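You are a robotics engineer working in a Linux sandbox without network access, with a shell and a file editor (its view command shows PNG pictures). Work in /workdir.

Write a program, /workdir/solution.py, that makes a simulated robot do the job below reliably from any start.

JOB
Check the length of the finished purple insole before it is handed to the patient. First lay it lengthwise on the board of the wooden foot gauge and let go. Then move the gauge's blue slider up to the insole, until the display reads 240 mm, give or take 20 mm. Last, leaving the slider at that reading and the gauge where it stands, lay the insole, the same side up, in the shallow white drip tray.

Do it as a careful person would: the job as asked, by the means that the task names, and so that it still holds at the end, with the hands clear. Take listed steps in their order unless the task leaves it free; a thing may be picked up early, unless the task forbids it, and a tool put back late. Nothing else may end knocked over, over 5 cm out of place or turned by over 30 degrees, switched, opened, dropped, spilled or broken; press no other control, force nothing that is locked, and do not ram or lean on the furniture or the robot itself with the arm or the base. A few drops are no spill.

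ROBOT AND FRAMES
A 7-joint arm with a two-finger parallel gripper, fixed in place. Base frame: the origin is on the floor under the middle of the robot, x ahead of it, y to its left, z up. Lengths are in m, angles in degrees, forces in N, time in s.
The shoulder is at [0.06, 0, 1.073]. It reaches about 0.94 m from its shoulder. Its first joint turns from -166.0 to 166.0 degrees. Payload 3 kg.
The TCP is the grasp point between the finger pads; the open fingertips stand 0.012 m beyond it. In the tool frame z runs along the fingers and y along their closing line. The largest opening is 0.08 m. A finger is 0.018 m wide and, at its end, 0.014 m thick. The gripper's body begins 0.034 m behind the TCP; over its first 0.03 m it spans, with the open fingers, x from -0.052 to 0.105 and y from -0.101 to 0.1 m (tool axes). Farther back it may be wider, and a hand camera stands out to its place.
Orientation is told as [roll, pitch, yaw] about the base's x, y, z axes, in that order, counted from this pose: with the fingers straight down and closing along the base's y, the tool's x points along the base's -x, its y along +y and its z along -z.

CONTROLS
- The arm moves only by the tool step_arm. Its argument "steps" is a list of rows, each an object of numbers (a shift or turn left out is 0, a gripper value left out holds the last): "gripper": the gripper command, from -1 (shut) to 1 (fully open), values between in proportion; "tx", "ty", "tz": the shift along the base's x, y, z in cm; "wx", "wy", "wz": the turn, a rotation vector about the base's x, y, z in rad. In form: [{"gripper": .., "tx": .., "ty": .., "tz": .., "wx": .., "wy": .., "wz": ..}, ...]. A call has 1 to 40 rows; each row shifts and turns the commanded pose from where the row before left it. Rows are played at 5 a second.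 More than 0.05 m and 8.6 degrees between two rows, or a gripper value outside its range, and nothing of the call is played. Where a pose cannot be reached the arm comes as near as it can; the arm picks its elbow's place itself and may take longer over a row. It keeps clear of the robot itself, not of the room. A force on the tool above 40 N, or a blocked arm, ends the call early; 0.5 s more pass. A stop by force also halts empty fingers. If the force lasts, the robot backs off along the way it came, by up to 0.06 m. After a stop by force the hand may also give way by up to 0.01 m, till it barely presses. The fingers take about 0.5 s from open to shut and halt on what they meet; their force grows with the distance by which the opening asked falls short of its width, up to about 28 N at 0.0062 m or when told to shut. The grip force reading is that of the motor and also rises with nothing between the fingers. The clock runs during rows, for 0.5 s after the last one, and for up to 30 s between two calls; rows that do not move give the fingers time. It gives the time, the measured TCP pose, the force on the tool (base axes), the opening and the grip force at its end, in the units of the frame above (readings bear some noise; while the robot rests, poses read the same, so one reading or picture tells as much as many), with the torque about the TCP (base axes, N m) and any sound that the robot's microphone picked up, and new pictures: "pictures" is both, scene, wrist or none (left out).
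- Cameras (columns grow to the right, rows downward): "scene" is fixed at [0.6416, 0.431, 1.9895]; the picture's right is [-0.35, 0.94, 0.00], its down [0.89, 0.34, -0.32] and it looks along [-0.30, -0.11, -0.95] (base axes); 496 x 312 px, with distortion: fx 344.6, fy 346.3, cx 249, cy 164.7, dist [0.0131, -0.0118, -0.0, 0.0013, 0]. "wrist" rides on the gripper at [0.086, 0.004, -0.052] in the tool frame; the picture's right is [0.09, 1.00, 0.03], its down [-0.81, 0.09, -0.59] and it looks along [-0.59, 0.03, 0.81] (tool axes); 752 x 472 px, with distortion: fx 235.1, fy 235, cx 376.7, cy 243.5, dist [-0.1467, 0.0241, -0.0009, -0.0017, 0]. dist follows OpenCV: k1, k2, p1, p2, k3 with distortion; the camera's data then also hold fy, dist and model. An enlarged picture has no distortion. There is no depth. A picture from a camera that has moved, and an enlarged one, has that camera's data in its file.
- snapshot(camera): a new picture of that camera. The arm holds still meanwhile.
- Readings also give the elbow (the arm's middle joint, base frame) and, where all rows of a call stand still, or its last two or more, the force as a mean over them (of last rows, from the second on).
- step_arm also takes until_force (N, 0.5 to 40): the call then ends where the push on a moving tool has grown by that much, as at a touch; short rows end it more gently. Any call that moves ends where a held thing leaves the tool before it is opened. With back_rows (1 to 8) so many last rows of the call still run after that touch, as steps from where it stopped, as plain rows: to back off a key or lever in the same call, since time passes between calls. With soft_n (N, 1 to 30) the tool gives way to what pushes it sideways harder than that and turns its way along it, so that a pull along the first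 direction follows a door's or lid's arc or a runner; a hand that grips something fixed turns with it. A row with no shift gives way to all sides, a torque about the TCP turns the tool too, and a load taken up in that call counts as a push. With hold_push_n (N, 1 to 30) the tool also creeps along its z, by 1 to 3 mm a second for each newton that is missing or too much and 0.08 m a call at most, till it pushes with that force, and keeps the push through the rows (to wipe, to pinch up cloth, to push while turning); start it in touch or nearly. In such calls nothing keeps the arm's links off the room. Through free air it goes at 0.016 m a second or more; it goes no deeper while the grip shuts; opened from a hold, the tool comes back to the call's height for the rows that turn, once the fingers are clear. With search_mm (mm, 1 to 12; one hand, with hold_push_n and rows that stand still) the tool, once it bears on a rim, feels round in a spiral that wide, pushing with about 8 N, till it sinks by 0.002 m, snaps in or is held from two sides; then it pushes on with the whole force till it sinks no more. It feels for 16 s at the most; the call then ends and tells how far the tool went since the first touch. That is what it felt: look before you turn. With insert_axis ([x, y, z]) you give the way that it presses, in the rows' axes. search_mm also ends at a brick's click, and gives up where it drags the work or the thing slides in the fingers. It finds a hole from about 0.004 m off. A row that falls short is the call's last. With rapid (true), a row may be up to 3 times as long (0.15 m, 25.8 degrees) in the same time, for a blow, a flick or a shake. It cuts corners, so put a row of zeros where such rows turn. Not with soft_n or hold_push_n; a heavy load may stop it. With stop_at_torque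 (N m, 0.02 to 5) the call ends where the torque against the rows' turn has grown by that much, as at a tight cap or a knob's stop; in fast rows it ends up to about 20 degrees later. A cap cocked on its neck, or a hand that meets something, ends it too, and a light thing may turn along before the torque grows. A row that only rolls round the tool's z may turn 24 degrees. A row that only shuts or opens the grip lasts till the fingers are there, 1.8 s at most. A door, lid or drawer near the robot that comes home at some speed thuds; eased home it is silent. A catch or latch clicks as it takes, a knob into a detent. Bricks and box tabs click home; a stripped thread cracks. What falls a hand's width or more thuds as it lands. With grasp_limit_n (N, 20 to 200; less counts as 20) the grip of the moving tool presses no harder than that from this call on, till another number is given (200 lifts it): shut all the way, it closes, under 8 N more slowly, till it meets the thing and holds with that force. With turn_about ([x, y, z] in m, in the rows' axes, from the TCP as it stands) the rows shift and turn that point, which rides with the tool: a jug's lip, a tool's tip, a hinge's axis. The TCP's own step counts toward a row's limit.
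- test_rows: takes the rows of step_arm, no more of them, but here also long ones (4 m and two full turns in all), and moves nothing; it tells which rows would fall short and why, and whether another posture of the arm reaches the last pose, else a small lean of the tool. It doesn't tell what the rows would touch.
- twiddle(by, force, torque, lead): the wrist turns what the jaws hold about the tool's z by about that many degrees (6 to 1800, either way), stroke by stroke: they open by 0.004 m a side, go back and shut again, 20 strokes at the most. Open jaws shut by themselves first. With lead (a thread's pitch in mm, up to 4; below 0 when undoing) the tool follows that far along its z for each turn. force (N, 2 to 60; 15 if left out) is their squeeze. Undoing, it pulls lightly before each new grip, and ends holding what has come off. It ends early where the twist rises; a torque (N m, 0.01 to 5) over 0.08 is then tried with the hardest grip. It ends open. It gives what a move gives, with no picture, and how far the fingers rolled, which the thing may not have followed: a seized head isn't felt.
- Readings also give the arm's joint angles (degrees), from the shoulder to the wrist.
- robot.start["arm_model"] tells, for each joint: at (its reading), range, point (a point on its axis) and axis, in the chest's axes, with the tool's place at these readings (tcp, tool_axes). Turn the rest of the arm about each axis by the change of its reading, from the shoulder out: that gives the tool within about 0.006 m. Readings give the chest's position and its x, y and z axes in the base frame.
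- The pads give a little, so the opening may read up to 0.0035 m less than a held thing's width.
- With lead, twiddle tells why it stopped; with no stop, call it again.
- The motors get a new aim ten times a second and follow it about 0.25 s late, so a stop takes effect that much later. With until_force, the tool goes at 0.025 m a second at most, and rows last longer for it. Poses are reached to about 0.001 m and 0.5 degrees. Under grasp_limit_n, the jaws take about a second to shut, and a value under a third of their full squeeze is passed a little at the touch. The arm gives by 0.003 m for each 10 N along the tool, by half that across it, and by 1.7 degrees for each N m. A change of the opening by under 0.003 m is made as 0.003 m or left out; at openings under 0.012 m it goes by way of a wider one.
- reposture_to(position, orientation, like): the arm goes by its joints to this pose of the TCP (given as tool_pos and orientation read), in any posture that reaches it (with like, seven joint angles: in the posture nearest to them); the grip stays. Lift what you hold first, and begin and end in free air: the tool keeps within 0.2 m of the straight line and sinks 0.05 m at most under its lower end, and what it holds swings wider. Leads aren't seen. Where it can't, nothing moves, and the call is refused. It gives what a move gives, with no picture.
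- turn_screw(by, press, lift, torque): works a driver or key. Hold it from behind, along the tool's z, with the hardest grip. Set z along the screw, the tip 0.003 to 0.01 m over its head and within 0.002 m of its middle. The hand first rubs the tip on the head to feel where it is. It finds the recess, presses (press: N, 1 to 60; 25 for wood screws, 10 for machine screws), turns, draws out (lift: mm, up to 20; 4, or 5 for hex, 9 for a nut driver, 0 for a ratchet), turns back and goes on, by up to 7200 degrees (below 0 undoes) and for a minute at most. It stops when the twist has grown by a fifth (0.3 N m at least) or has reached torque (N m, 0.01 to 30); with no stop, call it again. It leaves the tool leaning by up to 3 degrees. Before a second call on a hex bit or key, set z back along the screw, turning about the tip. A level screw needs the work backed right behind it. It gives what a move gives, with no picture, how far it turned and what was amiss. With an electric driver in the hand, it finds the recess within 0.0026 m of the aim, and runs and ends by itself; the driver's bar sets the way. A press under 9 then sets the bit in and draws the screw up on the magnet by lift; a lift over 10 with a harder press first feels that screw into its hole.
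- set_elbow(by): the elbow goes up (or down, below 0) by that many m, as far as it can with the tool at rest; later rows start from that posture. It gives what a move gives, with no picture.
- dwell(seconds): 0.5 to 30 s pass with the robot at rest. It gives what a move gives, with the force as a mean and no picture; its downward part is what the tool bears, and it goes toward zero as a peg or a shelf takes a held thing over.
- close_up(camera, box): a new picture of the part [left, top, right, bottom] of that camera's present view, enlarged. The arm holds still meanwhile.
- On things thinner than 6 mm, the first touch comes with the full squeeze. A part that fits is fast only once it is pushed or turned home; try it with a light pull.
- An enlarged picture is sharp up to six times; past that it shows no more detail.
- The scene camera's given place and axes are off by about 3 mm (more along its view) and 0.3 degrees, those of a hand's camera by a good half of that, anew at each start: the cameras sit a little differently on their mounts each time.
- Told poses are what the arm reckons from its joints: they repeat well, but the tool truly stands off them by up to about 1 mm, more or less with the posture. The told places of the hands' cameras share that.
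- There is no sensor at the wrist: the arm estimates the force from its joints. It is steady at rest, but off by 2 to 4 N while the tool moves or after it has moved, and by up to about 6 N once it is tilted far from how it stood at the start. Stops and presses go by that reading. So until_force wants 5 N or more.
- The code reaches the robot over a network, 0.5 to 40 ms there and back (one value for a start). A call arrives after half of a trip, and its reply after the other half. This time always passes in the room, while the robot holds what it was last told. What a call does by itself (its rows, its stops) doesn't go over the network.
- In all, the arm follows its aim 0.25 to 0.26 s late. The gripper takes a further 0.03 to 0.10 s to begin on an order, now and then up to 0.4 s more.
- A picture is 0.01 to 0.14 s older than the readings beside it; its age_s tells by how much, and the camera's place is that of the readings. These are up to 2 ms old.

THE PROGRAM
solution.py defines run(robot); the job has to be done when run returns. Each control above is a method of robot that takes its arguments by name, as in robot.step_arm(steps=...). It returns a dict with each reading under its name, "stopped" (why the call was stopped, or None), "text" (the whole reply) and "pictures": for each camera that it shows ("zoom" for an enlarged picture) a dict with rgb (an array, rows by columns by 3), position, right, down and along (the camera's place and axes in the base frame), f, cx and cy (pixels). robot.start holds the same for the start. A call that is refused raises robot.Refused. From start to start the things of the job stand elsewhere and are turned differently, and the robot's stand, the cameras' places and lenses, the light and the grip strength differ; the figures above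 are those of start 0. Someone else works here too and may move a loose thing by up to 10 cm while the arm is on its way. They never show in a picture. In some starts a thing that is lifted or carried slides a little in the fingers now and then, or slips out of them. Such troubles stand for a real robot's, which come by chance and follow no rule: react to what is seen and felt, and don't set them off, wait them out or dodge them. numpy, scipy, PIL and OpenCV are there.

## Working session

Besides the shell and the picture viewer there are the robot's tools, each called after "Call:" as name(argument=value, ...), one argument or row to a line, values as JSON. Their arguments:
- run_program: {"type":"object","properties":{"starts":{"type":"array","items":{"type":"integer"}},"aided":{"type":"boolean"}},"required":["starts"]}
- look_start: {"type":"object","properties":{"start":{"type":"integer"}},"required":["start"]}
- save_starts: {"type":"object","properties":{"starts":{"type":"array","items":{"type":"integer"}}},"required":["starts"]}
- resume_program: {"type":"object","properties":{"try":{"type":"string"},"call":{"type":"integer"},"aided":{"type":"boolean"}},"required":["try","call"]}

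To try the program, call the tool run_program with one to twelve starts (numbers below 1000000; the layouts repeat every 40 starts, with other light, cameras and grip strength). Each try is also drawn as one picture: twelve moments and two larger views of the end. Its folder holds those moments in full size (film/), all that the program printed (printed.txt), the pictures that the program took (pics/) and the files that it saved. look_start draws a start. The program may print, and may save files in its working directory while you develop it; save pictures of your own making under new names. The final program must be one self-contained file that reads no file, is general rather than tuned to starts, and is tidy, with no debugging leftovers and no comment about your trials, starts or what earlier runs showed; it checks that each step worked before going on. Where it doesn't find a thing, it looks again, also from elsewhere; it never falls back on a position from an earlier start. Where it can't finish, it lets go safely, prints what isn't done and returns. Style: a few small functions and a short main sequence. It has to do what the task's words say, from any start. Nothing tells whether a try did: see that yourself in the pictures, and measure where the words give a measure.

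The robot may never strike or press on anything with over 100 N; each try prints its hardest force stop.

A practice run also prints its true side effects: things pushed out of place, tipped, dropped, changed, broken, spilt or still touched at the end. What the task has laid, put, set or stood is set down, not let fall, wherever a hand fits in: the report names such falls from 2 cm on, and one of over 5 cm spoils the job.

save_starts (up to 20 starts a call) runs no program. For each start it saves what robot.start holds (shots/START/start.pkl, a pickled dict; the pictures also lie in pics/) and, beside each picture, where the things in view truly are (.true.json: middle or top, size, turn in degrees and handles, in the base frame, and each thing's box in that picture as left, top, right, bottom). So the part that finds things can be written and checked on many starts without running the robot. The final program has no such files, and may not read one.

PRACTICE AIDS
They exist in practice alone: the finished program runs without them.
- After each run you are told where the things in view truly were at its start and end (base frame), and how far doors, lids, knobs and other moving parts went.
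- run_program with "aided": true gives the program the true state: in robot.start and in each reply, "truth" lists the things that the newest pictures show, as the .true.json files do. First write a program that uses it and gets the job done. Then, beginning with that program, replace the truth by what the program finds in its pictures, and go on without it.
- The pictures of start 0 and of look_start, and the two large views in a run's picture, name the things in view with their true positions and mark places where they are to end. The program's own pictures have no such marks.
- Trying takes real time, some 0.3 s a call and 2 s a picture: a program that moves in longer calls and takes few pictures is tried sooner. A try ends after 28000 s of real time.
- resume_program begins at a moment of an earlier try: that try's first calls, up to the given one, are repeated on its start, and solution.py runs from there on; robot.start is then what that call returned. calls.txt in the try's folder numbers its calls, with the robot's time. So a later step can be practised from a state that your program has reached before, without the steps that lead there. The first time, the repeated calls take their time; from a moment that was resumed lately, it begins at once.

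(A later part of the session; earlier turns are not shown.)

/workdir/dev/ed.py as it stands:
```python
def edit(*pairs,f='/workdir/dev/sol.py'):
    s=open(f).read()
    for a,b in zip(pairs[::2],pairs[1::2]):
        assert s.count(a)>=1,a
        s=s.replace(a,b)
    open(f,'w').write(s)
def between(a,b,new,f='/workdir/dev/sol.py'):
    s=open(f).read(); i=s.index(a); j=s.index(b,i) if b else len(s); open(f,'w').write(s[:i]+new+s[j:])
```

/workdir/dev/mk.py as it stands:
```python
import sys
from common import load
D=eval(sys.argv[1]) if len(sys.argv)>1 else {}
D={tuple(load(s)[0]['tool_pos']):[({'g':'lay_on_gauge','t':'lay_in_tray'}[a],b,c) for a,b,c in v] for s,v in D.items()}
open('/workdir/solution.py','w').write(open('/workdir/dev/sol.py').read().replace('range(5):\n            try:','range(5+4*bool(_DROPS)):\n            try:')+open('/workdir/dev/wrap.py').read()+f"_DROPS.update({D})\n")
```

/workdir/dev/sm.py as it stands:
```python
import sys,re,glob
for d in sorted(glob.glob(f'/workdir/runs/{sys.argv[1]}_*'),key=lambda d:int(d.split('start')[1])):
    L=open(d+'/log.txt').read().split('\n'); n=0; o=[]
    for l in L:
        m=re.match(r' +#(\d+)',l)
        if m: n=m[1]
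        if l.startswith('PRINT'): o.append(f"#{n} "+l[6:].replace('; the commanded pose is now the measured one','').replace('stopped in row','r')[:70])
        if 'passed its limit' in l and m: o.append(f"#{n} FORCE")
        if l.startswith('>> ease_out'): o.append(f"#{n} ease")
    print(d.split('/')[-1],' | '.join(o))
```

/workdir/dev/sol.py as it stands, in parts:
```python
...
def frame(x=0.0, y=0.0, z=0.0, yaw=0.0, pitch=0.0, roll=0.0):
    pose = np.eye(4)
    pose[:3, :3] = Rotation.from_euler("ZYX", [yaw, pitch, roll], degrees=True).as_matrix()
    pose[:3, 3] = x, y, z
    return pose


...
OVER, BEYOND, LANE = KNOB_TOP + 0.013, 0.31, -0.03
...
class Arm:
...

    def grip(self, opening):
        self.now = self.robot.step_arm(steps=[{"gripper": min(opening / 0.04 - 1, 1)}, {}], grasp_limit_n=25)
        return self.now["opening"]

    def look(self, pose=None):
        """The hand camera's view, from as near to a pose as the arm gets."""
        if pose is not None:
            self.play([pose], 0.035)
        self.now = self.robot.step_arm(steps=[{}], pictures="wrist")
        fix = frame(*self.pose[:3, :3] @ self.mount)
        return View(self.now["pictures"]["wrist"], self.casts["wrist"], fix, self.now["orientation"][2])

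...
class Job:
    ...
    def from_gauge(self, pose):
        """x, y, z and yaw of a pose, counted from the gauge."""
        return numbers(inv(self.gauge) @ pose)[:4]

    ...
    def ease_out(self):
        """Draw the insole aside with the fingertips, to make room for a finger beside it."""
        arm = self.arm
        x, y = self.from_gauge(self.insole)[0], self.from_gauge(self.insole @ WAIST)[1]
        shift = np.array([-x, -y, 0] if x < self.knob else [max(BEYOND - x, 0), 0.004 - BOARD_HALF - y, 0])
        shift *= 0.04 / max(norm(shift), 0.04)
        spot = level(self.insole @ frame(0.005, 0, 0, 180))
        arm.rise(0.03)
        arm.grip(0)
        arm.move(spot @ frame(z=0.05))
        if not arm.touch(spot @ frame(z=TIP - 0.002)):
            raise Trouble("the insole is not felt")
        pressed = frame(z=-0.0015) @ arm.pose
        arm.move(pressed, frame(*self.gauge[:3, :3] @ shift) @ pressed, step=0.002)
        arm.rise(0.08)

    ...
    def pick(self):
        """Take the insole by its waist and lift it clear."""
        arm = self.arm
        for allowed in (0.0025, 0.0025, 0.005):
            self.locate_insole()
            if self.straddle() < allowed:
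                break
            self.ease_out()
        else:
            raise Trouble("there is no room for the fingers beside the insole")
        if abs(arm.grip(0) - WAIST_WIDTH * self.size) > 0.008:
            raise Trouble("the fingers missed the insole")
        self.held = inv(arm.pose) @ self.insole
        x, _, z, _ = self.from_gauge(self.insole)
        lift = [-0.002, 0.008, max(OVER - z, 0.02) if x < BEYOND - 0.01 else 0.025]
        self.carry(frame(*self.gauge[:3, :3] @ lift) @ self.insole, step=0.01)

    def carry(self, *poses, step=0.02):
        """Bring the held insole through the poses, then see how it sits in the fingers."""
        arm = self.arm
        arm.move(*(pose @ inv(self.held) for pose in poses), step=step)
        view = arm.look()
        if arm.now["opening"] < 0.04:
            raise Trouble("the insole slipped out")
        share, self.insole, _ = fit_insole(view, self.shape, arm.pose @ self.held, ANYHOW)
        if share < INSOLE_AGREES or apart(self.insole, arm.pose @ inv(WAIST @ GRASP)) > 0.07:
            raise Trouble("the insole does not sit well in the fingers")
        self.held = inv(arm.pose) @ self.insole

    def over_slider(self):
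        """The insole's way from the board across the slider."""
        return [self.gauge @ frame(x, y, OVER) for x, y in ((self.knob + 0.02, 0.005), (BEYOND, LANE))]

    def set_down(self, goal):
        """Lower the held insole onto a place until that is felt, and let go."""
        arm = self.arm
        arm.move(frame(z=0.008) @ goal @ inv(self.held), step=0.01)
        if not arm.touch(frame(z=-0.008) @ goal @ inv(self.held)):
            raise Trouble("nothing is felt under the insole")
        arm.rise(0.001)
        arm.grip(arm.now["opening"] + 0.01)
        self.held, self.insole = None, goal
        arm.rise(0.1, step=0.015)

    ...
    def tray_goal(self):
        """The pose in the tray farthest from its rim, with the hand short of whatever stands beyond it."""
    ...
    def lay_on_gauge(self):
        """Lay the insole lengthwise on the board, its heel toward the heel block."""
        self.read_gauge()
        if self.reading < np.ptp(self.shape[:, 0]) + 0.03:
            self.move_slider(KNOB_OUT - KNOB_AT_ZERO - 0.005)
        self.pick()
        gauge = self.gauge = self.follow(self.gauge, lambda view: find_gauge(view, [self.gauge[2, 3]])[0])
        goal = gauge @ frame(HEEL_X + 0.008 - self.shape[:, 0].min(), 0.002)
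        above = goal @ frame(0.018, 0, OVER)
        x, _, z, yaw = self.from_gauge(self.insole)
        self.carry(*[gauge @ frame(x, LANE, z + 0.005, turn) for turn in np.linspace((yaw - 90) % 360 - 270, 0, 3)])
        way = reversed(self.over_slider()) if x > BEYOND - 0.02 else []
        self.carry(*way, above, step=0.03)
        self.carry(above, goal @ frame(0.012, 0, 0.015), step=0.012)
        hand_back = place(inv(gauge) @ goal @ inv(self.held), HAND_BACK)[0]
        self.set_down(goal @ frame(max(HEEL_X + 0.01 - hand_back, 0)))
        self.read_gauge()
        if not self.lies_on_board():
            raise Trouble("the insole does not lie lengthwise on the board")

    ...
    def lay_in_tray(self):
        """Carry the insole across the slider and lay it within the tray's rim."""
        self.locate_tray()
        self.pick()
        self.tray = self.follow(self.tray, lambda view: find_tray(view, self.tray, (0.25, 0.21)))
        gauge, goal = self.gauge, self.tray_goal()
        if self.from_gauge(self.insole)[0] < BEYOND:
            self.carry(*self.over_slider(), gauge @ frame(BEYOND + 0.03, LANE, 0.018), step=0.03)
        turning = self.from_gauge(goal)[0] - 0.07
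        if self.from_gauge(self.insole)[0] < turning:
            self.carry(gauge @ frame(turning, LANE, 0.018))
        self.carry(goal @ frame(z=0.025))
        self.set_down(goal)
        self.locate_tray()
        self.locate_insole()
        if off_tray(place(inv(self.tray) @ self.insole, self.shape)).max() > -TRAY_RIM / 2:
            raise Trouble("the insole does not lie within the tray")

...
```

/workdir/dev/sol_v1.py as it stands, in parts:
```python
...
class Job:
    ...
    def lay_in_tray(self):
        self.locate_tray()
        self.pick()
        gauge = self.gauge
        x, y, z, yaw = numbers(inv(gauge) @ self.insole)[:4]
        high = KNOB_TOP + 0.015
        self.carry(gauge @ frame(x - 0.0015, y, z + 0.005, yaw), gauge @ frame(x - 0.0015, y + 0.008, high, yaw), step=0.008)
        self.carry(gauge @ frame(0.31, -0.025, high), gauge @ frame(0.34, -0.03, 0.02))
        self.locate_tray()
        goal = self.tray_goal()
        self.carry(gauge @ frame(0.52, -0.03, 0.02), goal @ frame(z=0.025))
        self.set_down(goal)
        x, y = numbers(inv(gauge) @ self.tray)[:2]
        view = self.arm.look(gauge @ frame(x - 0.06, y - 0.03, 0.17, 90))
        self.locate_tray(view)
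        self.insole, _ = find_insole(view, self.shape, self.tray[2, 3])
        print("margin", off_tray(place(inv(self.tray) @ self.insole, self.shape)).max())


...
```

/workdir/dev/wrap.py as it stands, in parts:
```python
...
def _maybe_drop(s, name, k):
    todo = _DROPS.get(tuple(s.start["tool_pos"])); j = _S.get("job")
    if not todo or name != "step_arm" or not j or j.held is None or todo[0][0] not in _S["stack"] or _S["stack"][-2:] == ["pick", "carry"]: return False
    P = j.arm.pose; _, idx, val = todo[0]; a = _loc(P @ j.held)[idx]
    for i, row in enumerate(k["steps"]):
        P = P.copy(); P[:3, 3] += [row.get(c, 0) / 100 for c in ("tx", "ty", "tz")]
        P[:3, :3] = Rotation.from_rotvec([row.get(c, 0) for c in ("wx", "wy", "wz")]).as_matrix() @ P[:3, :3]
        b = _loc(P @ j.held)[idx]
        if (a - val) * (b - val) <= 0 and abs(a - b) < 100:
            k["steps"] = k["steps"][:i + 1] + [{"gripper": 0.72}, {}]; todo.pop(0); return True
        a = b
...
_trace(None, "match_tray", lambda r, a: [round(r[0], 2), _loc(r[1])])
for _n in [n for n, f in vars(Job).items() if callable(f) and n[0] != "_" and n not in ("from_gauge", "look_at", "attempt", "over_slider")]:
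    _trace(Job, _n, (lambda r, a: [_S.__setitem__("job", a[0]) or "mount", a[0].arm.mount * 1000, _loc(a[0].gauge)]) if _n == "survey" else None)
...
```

```bash
cd /workdir/dev && ./lg 012_start29 | sed 's/ tray .*//' | sed -n '/#19 /,/#58 /p' | grep -v "fit_insole 0.[67]" | cut -c1-130; echo; ./lg 012_start26 | sed 's/ tray .*gauge/ g/' | sed -n '/#72 /,/#143 /p' | grep -E "TRUE|ease|left the tool; |touch stopped|fit_insole 0.9" | grep -v '!!' | uniq | cut -c1-130
```

```text
 #19 t=31.2 [289. -54.5 19.6 175. -9.9 0. ] op 0.0699 F [-2.2, 0.0, 1.5] 
 TRUE ins [340.2 -56.3 -14.7 -0.2] tilt 0
 == fit_insole 0.94 [342.8 -57.6 -12.6 0.2 0. 0.1] 1.0
 #20 t=32.1 [292.4 -57. 19.8 175.5 -10. 0. ] op 0.0699 F [-1.3, 0.7, 1.1] touch 
 #21 t=34.9 [292.6 -56.2 9.4 175.6 -9.9 -0.5] op 0.0699 F [0.3, -0.4, 0.5] touch stopped in row 11
 #22 t=36.0 [292.7 -55.8 9.8 175.5 -10. -0.1] op 0.0699 F [1.0, -0.3, 1.1] touch stopped in row 3
 #23 t=36.7 [292.6 -55.9 9.8 175.5 -10. -0.1] op 0.0699 F [0.9, -0.5, 0.8] 
>> ease_out
 #24 t=37.4 [292.5 -56.5 40.2 175.5 -9.9 0. ] op 0.0699 F [-1.5, 2.0, -0.2] 
 #25 t=38.8 [292.5 -56.5 40.1 175.5 -9.9 0. ] op 0.0 F [-1.6, 1.8, -0.1] 
 #26 t=39.7 [347.6 -58.1 37.9 180. -0.3 0.1] op 0.0 F [-1.8, -0.3, 1.0] 
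 #27 t=45.0 [ 348. -57.6 7.9 -179.8 0. 0.3] op 0.0 F [1.4, 1.0, 1.3] touch stopped in row 24
 #28 t=46.2 [ 348. -57.3 7.8 -179.7 0.4 -0.1] op 0.0 F [-0.1, 0.7, 1.0] touch stopped in row 4
 #29 t=48.0 [ 347.9 -66.8 6.3 -179.8 0.4 -0.1] op 0.0 F [-0.6, -0.3, 0.8] 
 #30 t=49.1 [ 348. -67.2 87.5 -179.7 0.4 -0.1] op 0.0 F [-0.7, 0.7, 0.1] 
>> locate_insole
 #31 t=52.2 [283. -77.4 148.7 90. -0.3 0.1] op 0.0 F [-1.2, 0.5, 0.4] 
 #32 t=52.9 [282.8 -77.2 148.7 90.2 -0.3 0.1] op 0.0 F [-1.2, 0.5, 0.2] 
 TRUE ins [340.2 -57.7 -14.7 -0.2] tilt 0
 == fit_insole 0.94 [339.8 -58.7 -11.9 0.9 1.6 -1.3] 1.0
 == fit_insole 0.94 [338.8 -57.5 -14. -0.2 0. 0. ] 1.0
>> straddle
 #33 t=54.5 [282.8 -77.2 148.7 90.2 -0.3 0.1] op 0.0699 F [-1.3, 0.6, 0.3] 
 #34 t=58.0 [289.1 -56.7 61.2 174.7 -10. -0.2] op 0.0699 F [-0.5, 0.3, 0.9] 
 #35 t=60.7 [287.9 -56.2 19.5 174.7 -10. -0.1] op 0.0699 F [0.1, 1.2, 1.5] touch 
 #36 t=61.4 [287.9 -56.1 19.7 174.7 -10. -0.2] op 0.0699 F [0.4, 1.4, 1.5] 
 TRUE ins [340.2 -57.7 -14.7 -0.2] tilt 0
 == fit_insole 0.94 [342.3 -58.9 -12.6 -0.1 0.1 0. ] 1.0
 #37 t=62.4 [292.7 -56.9 19.8 175. -10.1 0.4] op 0.0699 F [0.7, -0.3, 2.1] touch 
 #38 t=64.8 [292.7 -56.5 10.1 175. -10.1 0.2] op 0.0699 F [-1.6, -0.7, 2.4] touch stopped in row 9
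 #39 t=66.1 [292.4 -56.8 9.8 175. -10. 0. ] op 0.0699 F [-2.5, 0.0, 2.9] touch stopped in row 4
 #40 t=66.8 [292.4 -56.8 9.8 175. -10. 0. ] op 0.0699 F [-1.6, -0.4, 2.3] 
>> ease_out
 #41 t=67.5 [292.5 -57.4 39.9 175. -10. 0. ] op 0.0699 F [-2.2, 2.3, 1.0] 
 #42 t=68.9 [292.6 -57.4 40.1 175. -10. 0. ] op 0.0 F [-2.0, 2.0, 1.1] 
 #43 t=69.8 [ 346.9 -59.1 37.4 -179.9 -0.3 0.1] op 0.0 F [-0.2, -0.4, 0.8] 
 #44 t=75.0 [347.1 -58. 8.4 180. 0.1 -0.2] op 0.0 F [-0.5, 0.7, 2.2] touch stopped in row 23
 #45 t=76.3 [347.3 -58.2 8.4 179.7 0.3 -0.2] op 0.0 F [-0.3, -0.1, 5.1] touch stopped in row 4
 #46 t=78.0 [347. -65.7 8.2 179.8 0.1 0. ] op 0.0 F [0.2, 0.3, 6.6] 
 #47 t=79.1 [347.3 -67.3 87.5 179.8 0.2 0.2] op 0.0 F [-1.3, 1.7, 1.4] 
>> locate_insole
 #48 t=82.2 [282.3 -77.5 149.5 89.8 -0.1 -0.1] op 0.0 F [-1.2, -0.3, -0.7] 
 #49 t=83.0 [282.3 -77.2 149.4 90.1 -0.1 -0.1] op 0.0 F [-1.2, -0.7, -0.8] 
 TRUE ins [339.6 -65.5 -14.7 -0.2] tilt 0
 == fit_insole 0.99 [338.9 -65.8 -13.3 0.3 0.5 -1.7] 1.0
 == fit_insole 0.98 [338.7 -65. -14.7 -0.2 0. 0. ] 1.0
>> straddle
 #50 t=84.5 [282.3 -77.3 149.4 90.1 -0.1 -0.1] op 0.0693 F [-1.3, -0.5, -0.7] 
 #51 t=88.0 [287.8 -64.1 59.7 174.6 -9.7 0.1] op 0.0693 F [-0.5, 1.0, 0.4] 
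 #52 t=90.7 [289.1 -63.1 20.3 174.6 -10. -0.3] op 0.0693 F [-0.3, -1.6, -0.1] touch 
 #53 t=91.4 [289.1 -63.3 20.3 174.6 -10. -0.3] op 0.0693 F [-0.6, -1.4, 0.2] 
 TRUE ins [339.6 -65.5 -14.7 -0.2] tilt 0
 == fit_insole 0.93 [341.6 -66.1 -12.7 -0. 0. 0.2] 1.0
 #54 t=92.2 [291.2 -64.3 19.3 175.1 -10.4 0.1] op 0.0693 F [-0.7, -2.6, 0.9] touch 
 #55 t=96.4 [292.1 -64.9 -0.2 175.2 -10. -0.5] op 0.0693 F [-1.7, 0.1, 0.7] touch stopped in row 17
 #56 t=97.6 [292.1 -64.9 -0.2 175.2 -9.9 -0.6] op 0.0693 F [-2.0, -0.6, -0.2] touch stopped in row 3
 #57 t=98.3 [292. -64.8 -0.2 175.2 -9.9 -0.6] op 0.0693 F [-2.2, -0.5, -0.1] 
 #58 t=99.5 [292. -64.8 -0.1 175.1 -9.7 -0.3] op 0.0621 F [-1.6, -0.1, -0.8] 

 TRUE ins [-13.9 11.8 63.3 -0.8] tilt 0 g [ 0.9 2.1 0. -0.8] read 239.0
 == fit_insole 0.95 [-14. 11.3 63.5 -0.3 0.2 -0.2] 1.0
 TRUE ins [-13.9 11.8 63.3 -0.8] tilt 0 g [ 0.9 2.1 0. -0.8] read 239.0
 #76 t=122.7 [ 60. 6.9 77.4 175. -10.5 -0.7] op 0.0348 F [-0.9, 1.4, -0.4] stopped in row 5: the held thing left the tool; th 
PRINT Trouble: stopped in row 5: the held thing left the tool; the commanded pose is now the measured one
 TRUE ins [32.7 34.2 19.3 14.2] tilt 14 g [ 0.9 2.1 0. -0.8] read 239.3
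 == fit_insole 0.97 [ 34.1 34.1 18.6 14.1 -9.1 -10.2] 1.0
 TRUE ins [32.7 34.2 19.3 14.2] tilt 14 g [ 0.9 2.1 0. -0.8] read 239.3
 == fit_insole 0.97 [ 35.1 33.2 19.4 14.2 -9.2 -11.5] 1.0
 #89 t=147.2 [ -17.5 26.3 29.9 -172.6 0.4 10.3] op 0.0701 F [1.3, -1.1, 2.5] touch stopped in row 13
 #90 t=148.6 [ -17.3 26.1 29.6 -172.5 0.3 9.9] op 0.0701 F [1.0, -0.1, 2.9] touch stopped in row 4
>> ease_out
 #95 t=159.0 [ 39.5 34.3 39.9 -166. 0.2 0. ] op 0.0007 F [-1.1, 0.9, 1.6] touch stopped in row 24
 #96 t=160.3 [ 39.4 34.5 39.9 -166. 0.2 0. ] op 0.0007 F [-1.1, 1.3, 1.3] touch stopped in row 4
 TRUE ins [15.6 25. 17.3 14.2] tilt 13 g [ 0.9 2.1 0. -0.8] read 239.3
 == fit_insole 0.97 [17.9 24.8 17.9 14.8 -8.1 -9.5] 1.0
 TRUE ins [15.6 25. 17.3 14.2] tilt 13 g [ 0.9 2.1 0. -0.8] read 239.3
 == fit_insole 0.96 [ 18.2 23.9 18.1 14.7 -8.6 -10.5] 1.0
 #106 t=183.2 [ -34.6 15.3 29.2 -172. -0.4 9.4] op 0.0696 F [-0.6, 0.9, 3.1] touch stopped in row 12
 #107 t=184.5 [ -34.1 15.3 29.1 -171.8 -0.2 9.3] op 0.0696 F [-0.6, 0.2, 3.8] touch stopped in row 4
>> ease_out
 #112 t=195.6 [ 23.1 25.6 38.3 -165.7 0.1 0.1] op 0.0 F [0.4, 0.1, 2.9] touch stopped in row 26
 #113 t=196.9 [ 23.1 25.5 38.3 -165.2 0.1 0.1] op 0.0 F [-0.2, 0.9, 2.6] touch stopped in row 4
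 TRUE ins [-2.5 12.3 16.3 15.2] tilt 12 g [ 0.9 2.1 0. -0.8] read 239.3
 == fit_insole 0.97 [-0.7 12.3 16.4 15.6 -7.7 -8.9] 1.0
 TRUE ins [-2.5 12.3 16.3 15.2] tilt 12 g [ 0.9 2.1 0. -0.8] read 239.3
 == fit_insole 0.95 [-0.1 11.6 16.7 15.5 -7.9 -9. ] 1.0
 #125 t=221.8 [ -51.8 8.7 65.9 -170.9 -1.3 7.8] op 0.0434 F [-0.6, 0.6, 2.4] stopped in row 5: the held thing left the tool; th 
PRINT Trouble: stopped in row 5: the held thing left the tool; the commanded pose is now the measured one
 TRUE ins [-1.8 20.7 8.3 18.2] tilt 4 g [ 0.9 2.1 0. -0.8] read 239.4
 == fit_insole 0.97 [-0.3 21.2 8.8 18.9 -3.2 -0.9] 1.0
 == fit_insole 0.96 [ 3.2 22.6 8.7 21.2 0. 0. ] 1.0
 TRUE ins [-1.8 20.7 8.3 18.2] tilt 4 g [ 0.9 2.1 0. -0.8] read 239.4
 == fit_insole 0.94 [ 0.7 20.9 8.5 18.4 -3.9 -0.9] 1.0
 TRUE ins [-3.3 28.7 62.3 18.2] tilt 4 g [ 0.9 2.1 0. -0.8] read 239.4
 == fit_insole 0.94 [-1.6 28.1 62.6 18.6 -4. -1.1] 1.0
 TRUE ins [-3.3 28.7 62.3 18.2] tilt 4 g [ 0.9 2.1 0. -0.8] read 239.4
```

```bash
cd /workdir/dev && cp sol.py sol_v12.py && cat > e21.py <<'EOF'
from ed import *
between("    def grip(self, opening):","    def look(self, pose=None):",'''    def grip(self, opening):
        """Drive the fingers to an opening, again if a stop halts them; gives the opening reached."""
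        for _ in range(3):
            self.now = self.robot.step_arm(steps=[{"gripper": min(opening / 0.04 - 1, 1)}, {}], grasp_limit_n=25)
            if not self.now["stopped"]:
                break
        return self.now["opening"]

''')
between("    def over_slider(self):","    def set_down(self, goal):",'''    def way(self, start, end):
        """The insole's poses from one x to another: low along the worktop, high across the slider.

        It crosses aslant, so that its toe is over the worktop and not over the sink, should it slip.
        """
        xs, *others = np.transpose([[0, 0.002, OVER, 0], [self.knob + 0.02, 0.004, OVER, -18],
                                    [BEYOND, LANE, OVER, 0], [BEYOND + 0.03, LANE, 0.018, 0]])
        stops = sorted([start, end, *xs[(xs - start) * (xs - end) < 0]], reverse=bool(end < start))
        return [self.gauge @ frame(x, *(np.interp(x, xs, values) for values in others)) for x in stops]

''')
between("        above = goal @ frame(0.018, 0, OVER)","        hand_back =",'''        x, _, z, yaw = self.from_gauge(self.insole)
        way = self.way(x, self.from_gauge(goal)[0] + 0.018)
        _, y, _, heading = self.from_gauge(way[0])
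        self.carry(*(gauge @ frame(x, y, z + 0.005, turn) for turn in np.linspace((yaw - 90) % 360 - 270, heading, 3)))
        self.carry(*way, step=0.03)
        self.carry(goal @ frame(0.018, 0, OVER), goal @ frame(0.012, 0, 0.015), step=0.012)
''')
between("        gauge, goal = self.gauge, self.tray_goal()","        self.carry(goal @ frame(z=0.025))",'''        goal = self.tray_goal()
        for stop in (BEYOND + 0.03, self.from_gauge(goal)[0] - 0.07):
            x = self.from_gauge(self.insole)[0]
            if x < stop:
                self.carry(*self.way(x, stop)[1:], step=0.03)
''')
edit("self.size) > 0.008:","self.size) > 0.005:","GRASP)) > 0.07:","GRASP)) > 0.055:","pressed = frame(z=-0.0015)","pressed = frame(z=-0.002)")
edit('"over_slider"','"way"',f='wrap.py')
# finer test drops: cut the row exactly at the wanted place
edit('''            k["steps"] = k["steps"][:i + 1] + [{"gripper": 0.72}, {}];''','''            fr = (val - a) / (b - a + 1e-9)
            k["steps"] = k["steps"][:i] + [{c: v * float(fr) for c, v in row.items()}, {"gripper": 0.72}, {}];''',f='wrap.py')
EOF
python e21.py && python -c "import sol" && python mk.py "{32:[('g',0,150),('t',0,98)],33:[('g',0,163),('t',0,110)],34:[('g',0,174),('t',0,122)],35:[('g',0,184),('t',0,134)],36:[('g',0,195),('t',0,150)],37:[('g',0,210),('t',0,175)]}"; cat dr
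```

```text
#!/bin/bash
for d in /workdir/runs/$1_*; do echo "--$(basename $d)"; /workdir/dev/lg $(basename $d) | sed 's/ tray .*//; s/ gauge .*//' | awk '/(TEST DROP|left the tool)/ && /#/{sub(/ op .*/,""); printf "%s",$0; w=1} w&&/TRUE/{print; w=0}'; done
```

Call:
run_program(
  starts=[32,33,34,35,36,37],
  aided=true,
)

```text
start 32: the program ran to its end; ended at 363 s after 200 calls; force stops 0; side effects: none; picture: runs/013_start32/film.png
truly, at the start (base frame, m): finished insole middle [0.388, 0.331, 0.937], turned -37.0 degrees; foot gauge board top [0.164, 0.614, 0.942], turned -43.0 degrees; foot gauge slider middle [0.287, 0.51, 0.961], slid to 0.0 (shut 0.0, open 0.13); drip mat top [0.647, 0.235, 0.932], turned 47.0 degrees; foot gauge middle [0.161, 0.596, 0.958], turned -43.0 degrees; air pump power switch middle [0.333, 0.729, 0.99], turned to -10.0 degrees (shut -10.0, open 10.0); air pump middle [0.298, 0.75, 0.965], turned -43.0 degrees; pot autoclave start button middle [0.009, 0.751, 0.968], slid to -0.0 (shut 0.0, open 0.003)
truly, at the end (base frame, m): finished insole middle [0.644, 0.24, 0.941], turned -109.0 degrees; foot gauge board top [0.164, 0.614, 0.942], turned -43.0 degrees; foot gauge slider middle [0.251, 0.544, 0.961], slid to 0.0499 (shut 0.0, open 0.13); drip mat top [0.648, 0.235, 0.932], turned 47.0 degrees; foot gauge middle [0.162, 0.596, 0.958], turned -43.0 degrees; air pump power switch middle [0.333, 0.729, 0.99], turned to -10.0 degrees (shut -10.0, open 10.0); air pump middle [0.298, 0.75, 0.965], turned -43.0 degrees; pot autoclave start button middle [0.009, 0.751, 0.968], slid to -0.0 (shut 0.0, open 0.003); air pump cord middle [0.376, 0.79, 0.939]; pot autoclave cord middle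 [0.274, 0.895, 0.981]; air pump plug middle [0.33, 0.921, 1.028], turned -43.0 degrees; pot autoclave middle [0.033, 0.907, 1.081], turned -39.0 degrees; hot tap middle [0.54, 0.648, 0.965], turned to 0.0 degrees (shut 0.0, open 120.0)
truly, parts that move: foot gauge slider slides from 0 (shut) to 130 (open) mm: 0 at the start, 0 to 50.5 on the way, 49.9 at the end; air pump power switch turns from -10 (shut) to 10 (open) degrees: -10 at the start, -10 to -10 on the way, -10 at the end; pot autoclave start button slides from 0 (shut) to 3 (open) mm: -0 at the start, -0 to -0 on the way, -0 at the end; hot tap turns from 0 (shut) to 120 (open) degrees: 0 at the start, 0 to 0 on the way, 0 at the end; cold tap turns from 0 (shut) to 120 (open) degrees: 0 at the start, 0 to 0 on the way, 0 at the end; drawer unit top drawer slides from 0 (shut) to 280 (open) mm: 0 at the start, 0 to 0 on the way, 0 at the end; towel dispenser cover turns from 0 (shut) to 92 (open) degrees: -0 at the start, -0 to -0 on the way, -0 at the end
Trouble: TEST DROP
Trouble: TEST DROP
Done: the gauge reads 241 mm and the insole lies in the tray.

start 33: the program ran to its end; ended at 289 s after 169 calls; force stops 0; side effects: none; picture: runs/013_start33/film.png
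truly, at the start (base frame, m): finished insole middle [0.433, 0.35, 0.941], turned -47.0 degrees; foot gauge board top [0.243, 0.638, 0.946], turned -47.0 degrees; foot gauge slider middle [0.357, 0.525, 0.965], slid to 0.0 (shut 0.0, open 0.13); drip mat top [0.668, 0.226, 0.936], turned 40.0 degrees; foot gauge middle [0.239, 0.62, 0.962], turned -47.0 degrees; pot autoclave latch middle [0.249, 0.832, 1.274], turned to 0.0 degrees (shut 0.0, open 90.0); air pump power switch middle [0.42, 0.74, 0.994], turned to -10.0 degrees (shut -10.0, open 10.0); pot autoclave start button middle [0.098, 0.786, 0.972], slid to -0.0 (shut 0.0, open 0.003); air pump middle [0.387, 0.763, 0.969], turned -47.0 degrees
truly, at the end (base frame, m): finished insole middle [0.662, 0.229, 0.945], turned -119.0 degrees; foot gauge board top [0.244, 0.638, 0.946], turned -47.0 degrees; foot gauge slider middle [0.323, 0.564, 0.965], slid to 0.052 (shut 0.0, open 0.13); drip mat top [0.668, 0.226, 0.936], turned 40.0 degrees; foot gauge middle [0.24, 0.621, 0.962], turned -47.0 degrees; air pump power switch middle [0.42, 0.74, 0.994], turned to -10.0 degrees (shut -10.0, open 10.0); air pump middle [0.387, 0.763, 0.969], turned -47.0 degrees; pot autoclave start button middle [0.098, 0.786, 0.972], slid to -0.0 (shut 0.0, open 0.003); pot autoclave latch middle [0.249, 0.832, 1.274], turned to 0.0 degrees (shut 0.0, open 90.0); air pump cord middle [0.468, 0.797, 0.943]; pot autoclave cord middle [0.373, 0.91, 0.985]; pot autoclave plug middle [0.431, 0.932, 1.132], turned -47.0 degrees; air pump plug middle [0.431, 0.932, 1.032], turned -47.0 degrees; pot autoclave middle [0.134, 0.94, 1.085], turned -43.0 degrees; hot tap middle [0.62, 0.643, 0.968], turned to 0.0 degrees (shut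 0.0, open 120.0); pot autoclave lid middle [0.122, 0.95, 1.249], turned to -0.0 degrees (shut 0.0, open 95.0)
truly, parts that move: foot gauge slider slides from 0 (shut) to 130 (open) mm: 0 at the start, 0 to 52.4 on the way, 52 at the end; pot autoclave latch turns from 0 (shut) to 90 (open) degrees: 0 at the start, 0 to 0 on the way, 0 at the end; air pump power switch turns from -10 (shut) to 10 (open) degrees: -10 at the start, -10 to -10 on the way, -10 at the end; pot autoclave start button slides from 0 (shut) to 3 (open) mm: -0 at the start, -0 to -0 on the way, -0 at the end; hot tap turns from 0 (shut) to 120 (open) degrees: 0 at the start, 0 to 0 on the way, 0 at the end; cold tap turns from 0 (shut) to 120 (open) degrees: 0 at the start, 0 to 0 on the way, 0 at the end; pot autoclave lid turns from 0 (shut) to 95 (open) degrees: -0 at the start, -0 to -0 on the way, -0 at the end; drawer unit top drawer slides from 0 (shut) to 280 (open) mm: 0 at the start, 0 to 0 on the way, 0 at the end
Trouble: TEST DROP
Trouble: TEST DROP
Done: the gauge reads 239 mm and the insole lies in the tray.

start 34: the program ran to its end; ended at 332 s after 204 calls; force stops 0; side effects: none; picture: runs/013_start34/film.png
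truly, at the start (base frame, m): finished insole middle [0.513, -0.162, 0.937], turned -95.0 degrees; foot gauge board top [0.572, 0.19, 0.943], turned -91.0 degrees; foot gauge slider middle [0.575, 0.029, 0.961], slid to 0.0 (shut 0.0, open 0.13); drip mat top [0.594, -0.399, 0.933], turned -9.0 degrees; pot autoclave latch middle [0.712, 0.324, 1.271], turned to 0.0 degrees (shut 0.0, open 90.0); foot gauge middle [0.557, 0.18, 0.959], turned -91.0 degrees; air pump power switch middle [0.77, 0.139, 0.991], turned to -10.0 degrees (shut -10.0, open 10.0); pot autoclave start button middle [0.572, 0.396, 0.969], slid to -0.0 (shut 0.0, open 0.003); air pump middle [0.763, 0.179, 0.965], turned -91.0 degrees; pot autoclave lid middle [0.704, 0.497, 1.246], turned to -0.0 degrees (shut 0.0, open 95.0); pot autoclave plug middle [0.912, 0.268, 1.129], turned -91.0 degrees; pot autoclave middle [0.705, 0.482, 1.082], turned -87.0 degrees; air pump cord middle [0.844, 0.147, 0.939]
truly, at the end (base frame, m): finished insole middle [0.593, -0.395, 0.941], turned -165.0 degrees; foot gauge board top [0.573, 0.189, 0.943], turned -91.0 degrees; foot gauge slider middle [0.578, 0.083, 0.961], slid to 0.0543 (shut 0.0, open 0.13); drip mat top [0.594, -0.399, 0.933], turned -9.0 degrees; foot gauge middle [0.558, 0.179, 0.959], turned -91.0 degrees; air pump power switch middle [0.77, 0.139, 0.991], turned to -10.0 degrees (shut -10.0, open 10.0); air pump middle [0.763, 0.179, 0.965], turned -91.0 degrees; pot autoclave start button middle [0.572, 0.396, 0.969], slid to -0.0 (shut 0.0, open 0.003); pot autoclave latch middle [0.712, 0.324, 1.271], turned to 0.0 degrees (shut 0.0, open 90.0); air pump cord middle [0.844, 0.147, 0.939]; pot autoclave cord middle [0.855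, 0.293, 0.981]; pot autoclave plug middle [0.912, 0.268, 1.129], turned -91.0 degrees; air pump plug middle [0.912, 0.268, 1.029], turned -91.0 degrees; pot autoclave middle [0.705, 0.482, 1.082], turned -87.0 degrees; hot tap middle [0.846, -0.07, 0.965], turned to 0.0 degrees (shut 0.0, open 120.0); pot autoclave lid middle [0.704, 0.497, 1.246], turned to -0.0 degrees (shut 0.0, open 95.0)
truly, parts that move: foot gauge slider slides from 0 (shut) to 130 (open) mm: 0 at the start, 0 to 54.3 on the way, 54.3 at the end; pot autoclave latch turns from 0 (shut) to 90 (open) degrees: 0 at the start, 0 to 0 on the way, 0 at the end; air pump power switch turns from -10 (shut) to 10 (open) degrees: -10 at the start, -10 to -10 on the way, -10 at the end; pot autoclave start button slides from 0 (shut) to 3 (open) mm: -0 at the start, -0 to -0 on the way, -0 at the end; pot autoclave lid turns from 0 (shut) to 95 (open) degrees: -0 at the start, -0 to -0 on the way, -0 at the end; hot tap turns from 0 (shut) to 120 (open) degrees: 0 at the start, 0 to 0 on the way, 0 at the end; cold tap turns from 0 (shut) to 120 (open) degrees: 0 at the start, 0 to 0 on the way, 0 at the end; drawer unit top drawer slides from 0 (shut) to 280 (open) mm: 0 at the start, 0 to 0 on the way, 0 at the end
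Trouble: TEST DROP
Trouble: stopped in row 7: the held thing left the tool; the commanded pose is now the measured one
Trouble: TEST DROP
Done: the gauge reads 236 mm and the insole lies in the tray.

start 35: the program ran to its end; ended at 347 s after 210 calls; force stops 0; side effects: none; picture: runs/013_start35/film.png
truly, at the start (base frame, m): finished insole middle [0.554, 0.205, 0.933], turned -36.0 degrees; foot gauge board top [0.316, 0.514, 0.939], turned -44.0 degrees; foot gauge slider middle [0.436, 0.407, 0.957], slid to 0.0 (shut 0.0, open 0.13); drip mat top [0.788, 0.122, 0.929], turned 46.0 degrees
truly, at the end (base frame, m): finished insole middle [0.474, 0.416, 0.951], turned -133.0 degrees; foot gauge board top [0.316, 0.514, 0.939], turned -44.0 degrees; foot gauge slider middle [0.398, 0.444, 0.957], slid to 0.053 (shut 0.0, open 0.13); drip mat top [0.788, 0.122, 0.929], turned 46.0 degrees; foot gauge middle [0.312, 0.497, 0.955], turned -44.0 degrees; air pump power switch middle [0.488, 0.625, 0.987], turned to -10.0 degrees (shut -10.0, open 10.0); air pump middle [0.454, 0.647, 0.961], turned -44.0 degrees; air pump cord middle [0.533, 0.684, 0.935]; hot tap middle [0.692, 0.537, 0.961], turned to 0.0 degrees (shut 0.0, open 120.0); pot autoclave latch middle [0.313, 0.708, 1.266], turned to 0.0 degrees (shut 0.0, open 90.0); pot autoclave start button middle [0.165, 0.656, 0.965], slid to -0.0 (shut 0.0, open 0.003); pot autoclave cord middle [0.434, 0.792, 0.977]; pot autoclave plug middle [0.49, 0.817, 1.125], turned -44.0 degrees; air pump plug middle [0.49, 0.817, 1.025], turned -44.0 degrees; cold tap middle [0.812, 0.42, 0.961], turned to 0.0 degrees (shut 0.0, open 120.0); pot autoclave middle [0.193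, 0.811, 1.078], turned -40.0 degrees
truly, parts that move: foot gauge slider slides from 0 (shut) to 130 (open) mm: 0 at the start, 0 to 53 on the way, 53 at the end; air pump power switch turns from -10 (shut) to 10 (open) degrees: -10 at the start, -10 to -10 on the way, -10 at the end; hot tap turns from 0 (shut) to 120 (open) degrees: 0 at the start, 0 to 0 on the way, 0 at the end; pot autoclave latch turns from 0 (shut) to 90 (open) degrees: 0 at the start, 0 to 0 on the way, 0 at the end; pot autoclave start button slides from 0 (shut) to 3 (open) mm: -0 at the start, -0 to -0 on the way, -0 at the end; cold tap turns from 0 (shut) to 120 (open) degrees: 0 at the start, 0 to 0 on the way, 0 at the end; pot autoclave lid turns from 0 (shut) to 95 (open) degrees: -0 at the start, -0 to -0 on the way, -0 at the end; drawer unit top drawer slides from 0 (shut) to 280 (open) mm: 0 at the start, 0 to 0 on the way, 0 at the end
Trouble: TEST DROP
Trouble: there is no room for the fingers beside the insole
Trouble: TEST DROP
Trouble: stopped in row 6: the held thing left the tool; the commanded pose is now the measured one
Trouble: the insole lies where the hand does not fit
Trouble: the insole lies where the hand does not fit
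Trouble: the insole lies where the hand does not fit
Trouble: the insole lies where the hand does not fit
Trouble: the insole lies where the hand does not fit
Trouble: the insole lies where the hand does not fit
Not done: laying the insole in the tray, leaving the slider at its reading

start 36: the program ran to its end; ended at 129 s after 92 calls; force stops 1, the hardest at 40 N; side effects: made insole tipped; made insole was dropped, not set down; finished insole was let fall 5 cm into its place; picture: runs/013_start36/film.png
truly, at the start (base frame, m): finished insole middle [0.504, 0.336, 0.94], turned -48.0 degrees; foot gauge board top [0.318, 0.626, 0.945], turned -48.0 degrees; foot gauge slider middle [0.431, 0.512, 0.964], slid to 0.0 (shut 0.0, open 0.13); drip mat top [0.739, 0.202, 0.935], turned 39.0 degrees; drip tray middle [0.739, 0.202, 0.935], turned 39.0 degrees
truly, at the end (base frame, m): finished insole middle [0.448, 0.477, 0.965], turned -127.0 degrees; foot gauge board top [0.318, 0.626, 0.945], turned -48.0 degrees; foot gauge slider middle [0.43, 0.512, 0.964], slid to 0.001 (shut 0.0, open 0.13); drip mat top [0.739, 0.202, 0.935], turned 39.0 degrees; foot gauge middle [0.313, 0.609, 0.961], turned -48.0 degrees; air pump power switch middle [0.497, 0.726, 0.993], turned to -10.0 degrees (shut -10.0, open 10.0); air pump middle [0.463, 0.75, 0.968], turned -48.0 degrees; air pump cord middle [0.545, 0.783, 0.942]; hot tap middle [0.695, 0.627, 0.967], turned to 0.0 degrees (shut 0.0, open 120.0); pot autoclave start button middle [0.175, 0.776, 0.971], slid to -0.0 (shut 0.0, open 0.003); pot autoclave cord middle [0.452, 0.896, 0.984]; air pump plug middle [0.51, 0.918, 1.031], turned -48.0 degrees; cold tap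 middle [0.807, 0.503, 0.967], turned to 0.0 degrees (shut 0.0, open 120.0)
truly, parts that move: foot gauge slider slides from 0 (shut) to 130 (open) mm: 0 at the start, 0 to 1 on the way, 1 at the end; air pump power switch turns from -10 (shut) to 10 (open) degrees: -10 at the start, -10 to -10 on the way, -10 at the end; hot tap turns from 0 (shut) to 120 (open) degrees: 0 at the start, 0 to 0 on the way, 0 at the end; pot autoclave start button slides from 0 (shut) to 3 (open) mm: -0 at the start, -0 to -0 on the way, -0 at the end; cold tap turns from 0 (shut) to 120 (open) degrees: 0 at the start, 0 to 0 on the way, 0 at the end; drawer unit top drawer slides from 0 (shut) to 280 (open) mm: 0 at the start, 0 to 0 on the way, 0 at the end
Trouble: TEST DROP
Trouble: the insole lies where the hand does not fit
Trouble: the insole lies where the hand does not fit
Trouble: the insole lies where the hand does not fit
Trouble: the insole lies where the hand does not fit
Trouble: the insole lies where the hand does not fit
Trouble: the insole lies where the hand does not fit
Trouble: the insole lies where the hand does not fit
Not done: laying the insole on the gauge, moving the slider up to the insole, laying the insole in the tray, leaving the slider at its reading

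start 37: the program ran to its end; ended at 128 s after 91 calls; force stops 0; side effects: made insole tipped; made insole was dropped, not set down; finished insole was let fall 5 cm into its place; picture: runs/013_start37/film.png
truly, at the start (base frame, m): finished insole middle [0.43, 0.242, 0.937], turned -46.0 degrees; foot gauge board top [0.233, 0.525, 0.942], turned -46.0 degrees; foot gauge slider middle [0.35, 0.415, 0.961], slid to 0.0 (shut 0.0, open 0.13); drip mat top [0.696, 0.122, 0.932], turned 44.0 degrees; foot gauge middle [0.229, 0.507, 0.958], turned -46.0 degrees
truly, at the end (base frame, m): finished insole middle [0.374, 0.387, 0.962], turned -123.0 degrees; foot gauge board top [0.233, 0.525, 0.942], turned -46.0 degrees; foot gauge slider middle [0.349, 0.416, 0.961], slid to 0.002 (shut 0.0, open 0.13); drip mat top [0.696, 0.122, 0.932], turned 44.0 degrees; foot gauge middle [0.229, 0.507, 0.958], turned -46.0 degrees; air pump power switch middle [0.408, 0.631, 0.99], turned to -10.0 degrees (shut -10.0, open 10.0); air pump middle [0.373, 0.654, 0.965], turned -46.0 degrees; pot autoclave start button middle [0.085, 0.669, 0.968], slid to -0.0 (shut 0.0, open 0.003); pot autoclave latch middle [0.234, 0.719, 1.27], turned to 0.0 degrees (shut 0.0, open 90.0); air pump cord middle [0.454, 0.69, 0.939]; hot tap middle [0.61, 0.54, 0.965], turned to 0.0 degrees (shut 0.0, open 120.0)
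truly, parts that move: foot gauge slider slides from 0 (shut) to 130 (open) mm: 0 at the start, 0 to 2 on the way, 2 at the end; air pump power switch turns from -10 (shut) to 10 (open) degrees: -10 at the start, -10 to -10 on the way, -10 at the end; hot tap turns from 0 (shut) to 120 (open) degrees: 0 at the start, 0 to 0 on the way, 0 at the end; pot autoclave latch turns from 0 (shut) to 90 (open) degrees: 0 at the start, 0 to 0 on the way, 0 at the end; pot autoclave start button slides from 0 (shut) to 3 (open) mm: -0 at the start, -0 to -0 on the way, -0 at the end; cold tap turns from 0 (shut) to 120 (open) degrees: 0 at the start, 0 to 0 on the way, 0 at the end; pot autoclave lid turns from 0 (shut) to 95 (open) degrees: -0 at the start, -0 to -0 on the way, -0 at the end; drawer unit top drawer slides from 0 (shut) to 280 (open) mm: 0 at the start, 0 to 0 on the way, 0 at the end
Trouble: TEST DROP
Trouble: the insole lies where the hand does not fit
Trouble: the insole lies where the hand does not fit
Trouble: the insole lies where the hand does not fit
Trouble: the insole is not seen
Trouble: the insole lies where the hand does not fit
Trouble: the insole lies where the hand does not fit
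Trouble: the insole is not seen
Not done: laying the insole on the gauge, moving the slider up to the insole, laying the insole in the tray, leaving the slider at its reading
```

```bash
cd /workdir/dev && ./dr 013; python sm.py 013 | cut -c1-400; ./dr 011; ./dr 010
```

```text
--013_start32
 #47 t=78.7 [100.3 17.7 77.1 160. -9.6 -0.7] TRUE ins [114.6 52.8 20.3 43.7] tilt 16
 #131 t=225.7 [ 49.5 15.9 77.8 161.9 -10.1 -0.1] TRUE ins [68.4 46.8 22.3 26.7] tilt 18
--013_start33
 #47 t=79.9 [115.7 19. 76.6 158.4 -10.2 0.1] TRUE ins [119.8 47.2 20.3 59.3] tilt 19
 #116 t=189.0 [ 61.8 19.7 78.1 159.3 -10.3 0.1] TRUE ins [65.6 57.8 20.3 48.3] tilt 16
--013_start34
 #47 t=74.3 [126.8 19.6 77.4 158.1 -9.4 0. ] TRUE ins [229.7 54.7 -2.7 -73.6] tilt 2
 #112 t=174.9 [-64.7 9.1 73.9 174.3 -10.3 0.5] TRUE ins [-16.2 6.6 -0.7 -1.6] tilt 0
 #132 t=209.2 [ 75.6 19.5 77.3 158.2 -10.4 0.5] TRUE ins [172.1 79.3 3.3 -33.6] tilt 21
--013_start35
 #30 t=47.8 [135. 18.7 77. 157.4 -9.2 0. ] TRUE ins [205.6 -14.7 -0.7 -86.8] tilt 1
 #156 t=253.8 [ 87.7 18.1 76.5 157.3 -10.8 0. ] TRUE ins [181.5 35.8 5.3 -79.8] tilt 13
 #171 t=282.4 [170.8 92.2 71. 93. -15.1 13.4] TRUE ins [181.6 40. 3.3 -88.8] tilt 26
--013_start36
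 #47 t=78.8 [145.7 14.3 77.1 158.7 -9.7 1.9] TRUE ins [197.7 -3.9 11.3 -79.2] tilt 56
--013_start37
 #45 t=76.6 [161.5 10.2 77.1 161.8 -9.6 0.2] TRUE ins [197.2 4.7 11.3 -77.2] tilt 55
013_start32 #23 ease | #47 Trouble: TEST DROP | #62 ease | #131 Trouble: TEST DROP | #146 ease | #163 ease | #200 Done: the gauge reads 241 mm and the insole lies in the tray.
013_start33 #23 ease | #47 Trouble: TEST DROP | #116 Trouble: TEST DROP | #131 ease | #169 Done: the gauge reads 239 mm and the insole lies in the tray.
013_start34 #23 ease | #47 Trouble: TEST DROP | #112 Trouble: r 7: the held thing left the tool | #132 Trouble: TEST DROP | #147 ease | #164 ease | #204 Done: the gauge reads 236 mm and the insole lies in the tray.
013_start35 #30 Trouble: TEST DROP | #47 ease | #64 ease | #81 ease | #88 Trouble: there is no room for the fingers beside the insole | #156 Trouble: TEST DROP | #171 Trouble: r 6: the held thing left the tool | #178 Trouble: the insole lies where the hand does not fit | #184 Trouble: the insole lies where the hand does not fit | #190 Trouble: the insole lies where the hand does not fit | #196 Tro
013_start36 #9 FORCE | #23 ease | #47 Trouble: TEST DROP | #54 Trouble: the insole lies where the hand does not fit | #60 Trouble: the insole lies where the hand does not fit | #66 Trouble: the insole lies where the hand does not fit | #72 Trouble: the insole lies where the hand does not fit | #78 Trouble: the insole lies where the hand does not fit | #84 Trouble: the insole lies where the hand do
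013_start37 #23 ease | #45 Trouble: TEST DROP | #52 Trouble: the insole lies where the hand does not fit | #58 Trouble: the insole lies where the hand does not fit | #64 Trouble: the insole lies where the hand does not fit | #70 Trouble: the insole is not seen | #77 Trouble: the insole lies where the hand does not fit | #83 Trouble: the insole lies where the hand does not fit | #89 Trouble: the in
--011_start10
 #44 t=76.6 [ 71.2 5.8 76.1 174.7 -9.3 0.3] TRUE ins [104.5 48.3 19.3 36. ] tilt 14
 #119 t=207.5 [ 22.2 7.8 78.1 175.2 -10.2 -0.1] TRUE ins [62. 47.7 20.3 35. ] tilt 16
 #189 t=355.9 [448.4 -29.8 32. 174.1 -10.1 1.2] TRUE ins [498.8 -34. -7.7 1. ] tilt 3
--011_start11
 #44 t=74.4 [131.7 6. 76.7 174.9 -9.4 -0.1] TRUE ins [306.1 97.9 -51.7 31. ] tilt 32
--011_start13
 #27 t=50.3 [156.2 -2.4 76. 175.1 -9.8 1. ] TRUE ins [246. -74.9 -6.7 15. ] tilt 7
 #41 t=75.8 [ 198.1 -81.5 60.8 -168.6 -13.9 -7.1] TRUE ins [241.8 -76.4 -6.7 17. ] tilt 7
 #55 t=100.3 [ 194.6 -82.7 65.7 -167.2 -13.9 -6.6] TRUE ins [234.7 -73.8 -6.7 17. ] tilt 8
 #142 t=233.8 [-66.9 7.3 49.6 174.9 -10.3 -0.2] TRUE ins [-16.4 4.4 -0.7 0. ] tilt 0
 #161 t=270.0 [ 78.1 5.8 76.3 175.4 -10.3 -1. ] TRUE ins [138.7 0.6 37.3 -11. ] tilt 30
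 #186 t=313.9 [587.7 91.4 23. 109.1 -8.9 -0.7] TRUE ins [606.9 43.9 -10.7 -69. ] tilt 0
--011_start14
 #44 t=74.1 [ 98.3 4.5 76.5 175.4 -8.8 0.9] TRUE ins [116.7 49. 20.3 34.5] tilt 17
 #115 t=215.0 [-25.1 -4.7 75.1 175.1 -9.1 1.2] TRUE ins [25.2 -6.2 -0.7 0.5] tilt 0
 #176 t=311.2 [128.2 -3.5 76.9 175.2 -10.3 0. ] TRUE ins [196.2 -57.4 10.3 5.5] tilt 15
--011_start15
 #42 t=70.6 [331.8 -29.7 30.3 176.2 -9.7 0.5] TRUE ins [378.2 -49.2 -13.7 -1.7] tilt 0
 #78 t=131.1 [128. 5.6 77.5 175.6 -9.8 0.4] TRUE ins [310.1 89.3 -55.7 18.3] tilt 35
--011_start8
 #27 t=49.8 [ 99. 5.9 76.9 175.2 -9.8 0.3] TRUE ins [87.3 48.4 17.3 33.9] tilt 12
 #55 t=100.7 [ 60.8 2.4 70.5 -143.7 -1.2 18. ] TRUE ins [101.7 26.5 17.3 47.9] tilt 19
 #70 t=126.8 [ 66.4 -5.7 42.4 -139.9 -1.3 17.5] TRUE ins [109.3 15.9 17.3 61.9] tilt 20
 #175 t=327.0 [ 52.5 7.2 76.8 175.9 -10.2 -0.2] TRUE ins [59.2 50.8 19.3 34.9] tilt 15
 #229 t=436.8 [447.4 -24. 27. 175.9 -10. -0.5] TRUE ins [497.4 -27. -7.7 5.9] tilt 3
--010_start10
 #43 t=76.8 [ 67.2 -8.8 76.7 175.1 -10. 1. ] TRUE ins [99.6 49.3 18.3 42. ] tilt 14
--010_start11
 #58 t=103.8 [127.1 -15.5 77.3 175.1 -9.9 -0.1] TRUE ins [ 73.7 -374.9 -950.7 -142. ] tilt 172
--010_start4
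 #42 t=73.5 [168.1 -20.2 78. 175.6 -9.3 -0.6] TRUE ins [231. -47.6 15.3 -1.2] tilt 14
 #101 t=174.4 [ 67.2 -4.7 78. 174.2 -9.9 -0.3] TRUE ins [185.4 -56.1 14.3 3.8] tilt 14
--010_start8
 #24 t=43.1 [315.5 17.9 29.3 85.4 -10. -0.9] TRUE ins [300.8 -50.8 -8.7 -79.1] tilt 8
 #43 t=73.1 [110.4 -14.4 75.4 174.9 -11.3 -0.8] TRUE ins [ 77.8 -267.4 -944.7 -125.1] tilt 0
```

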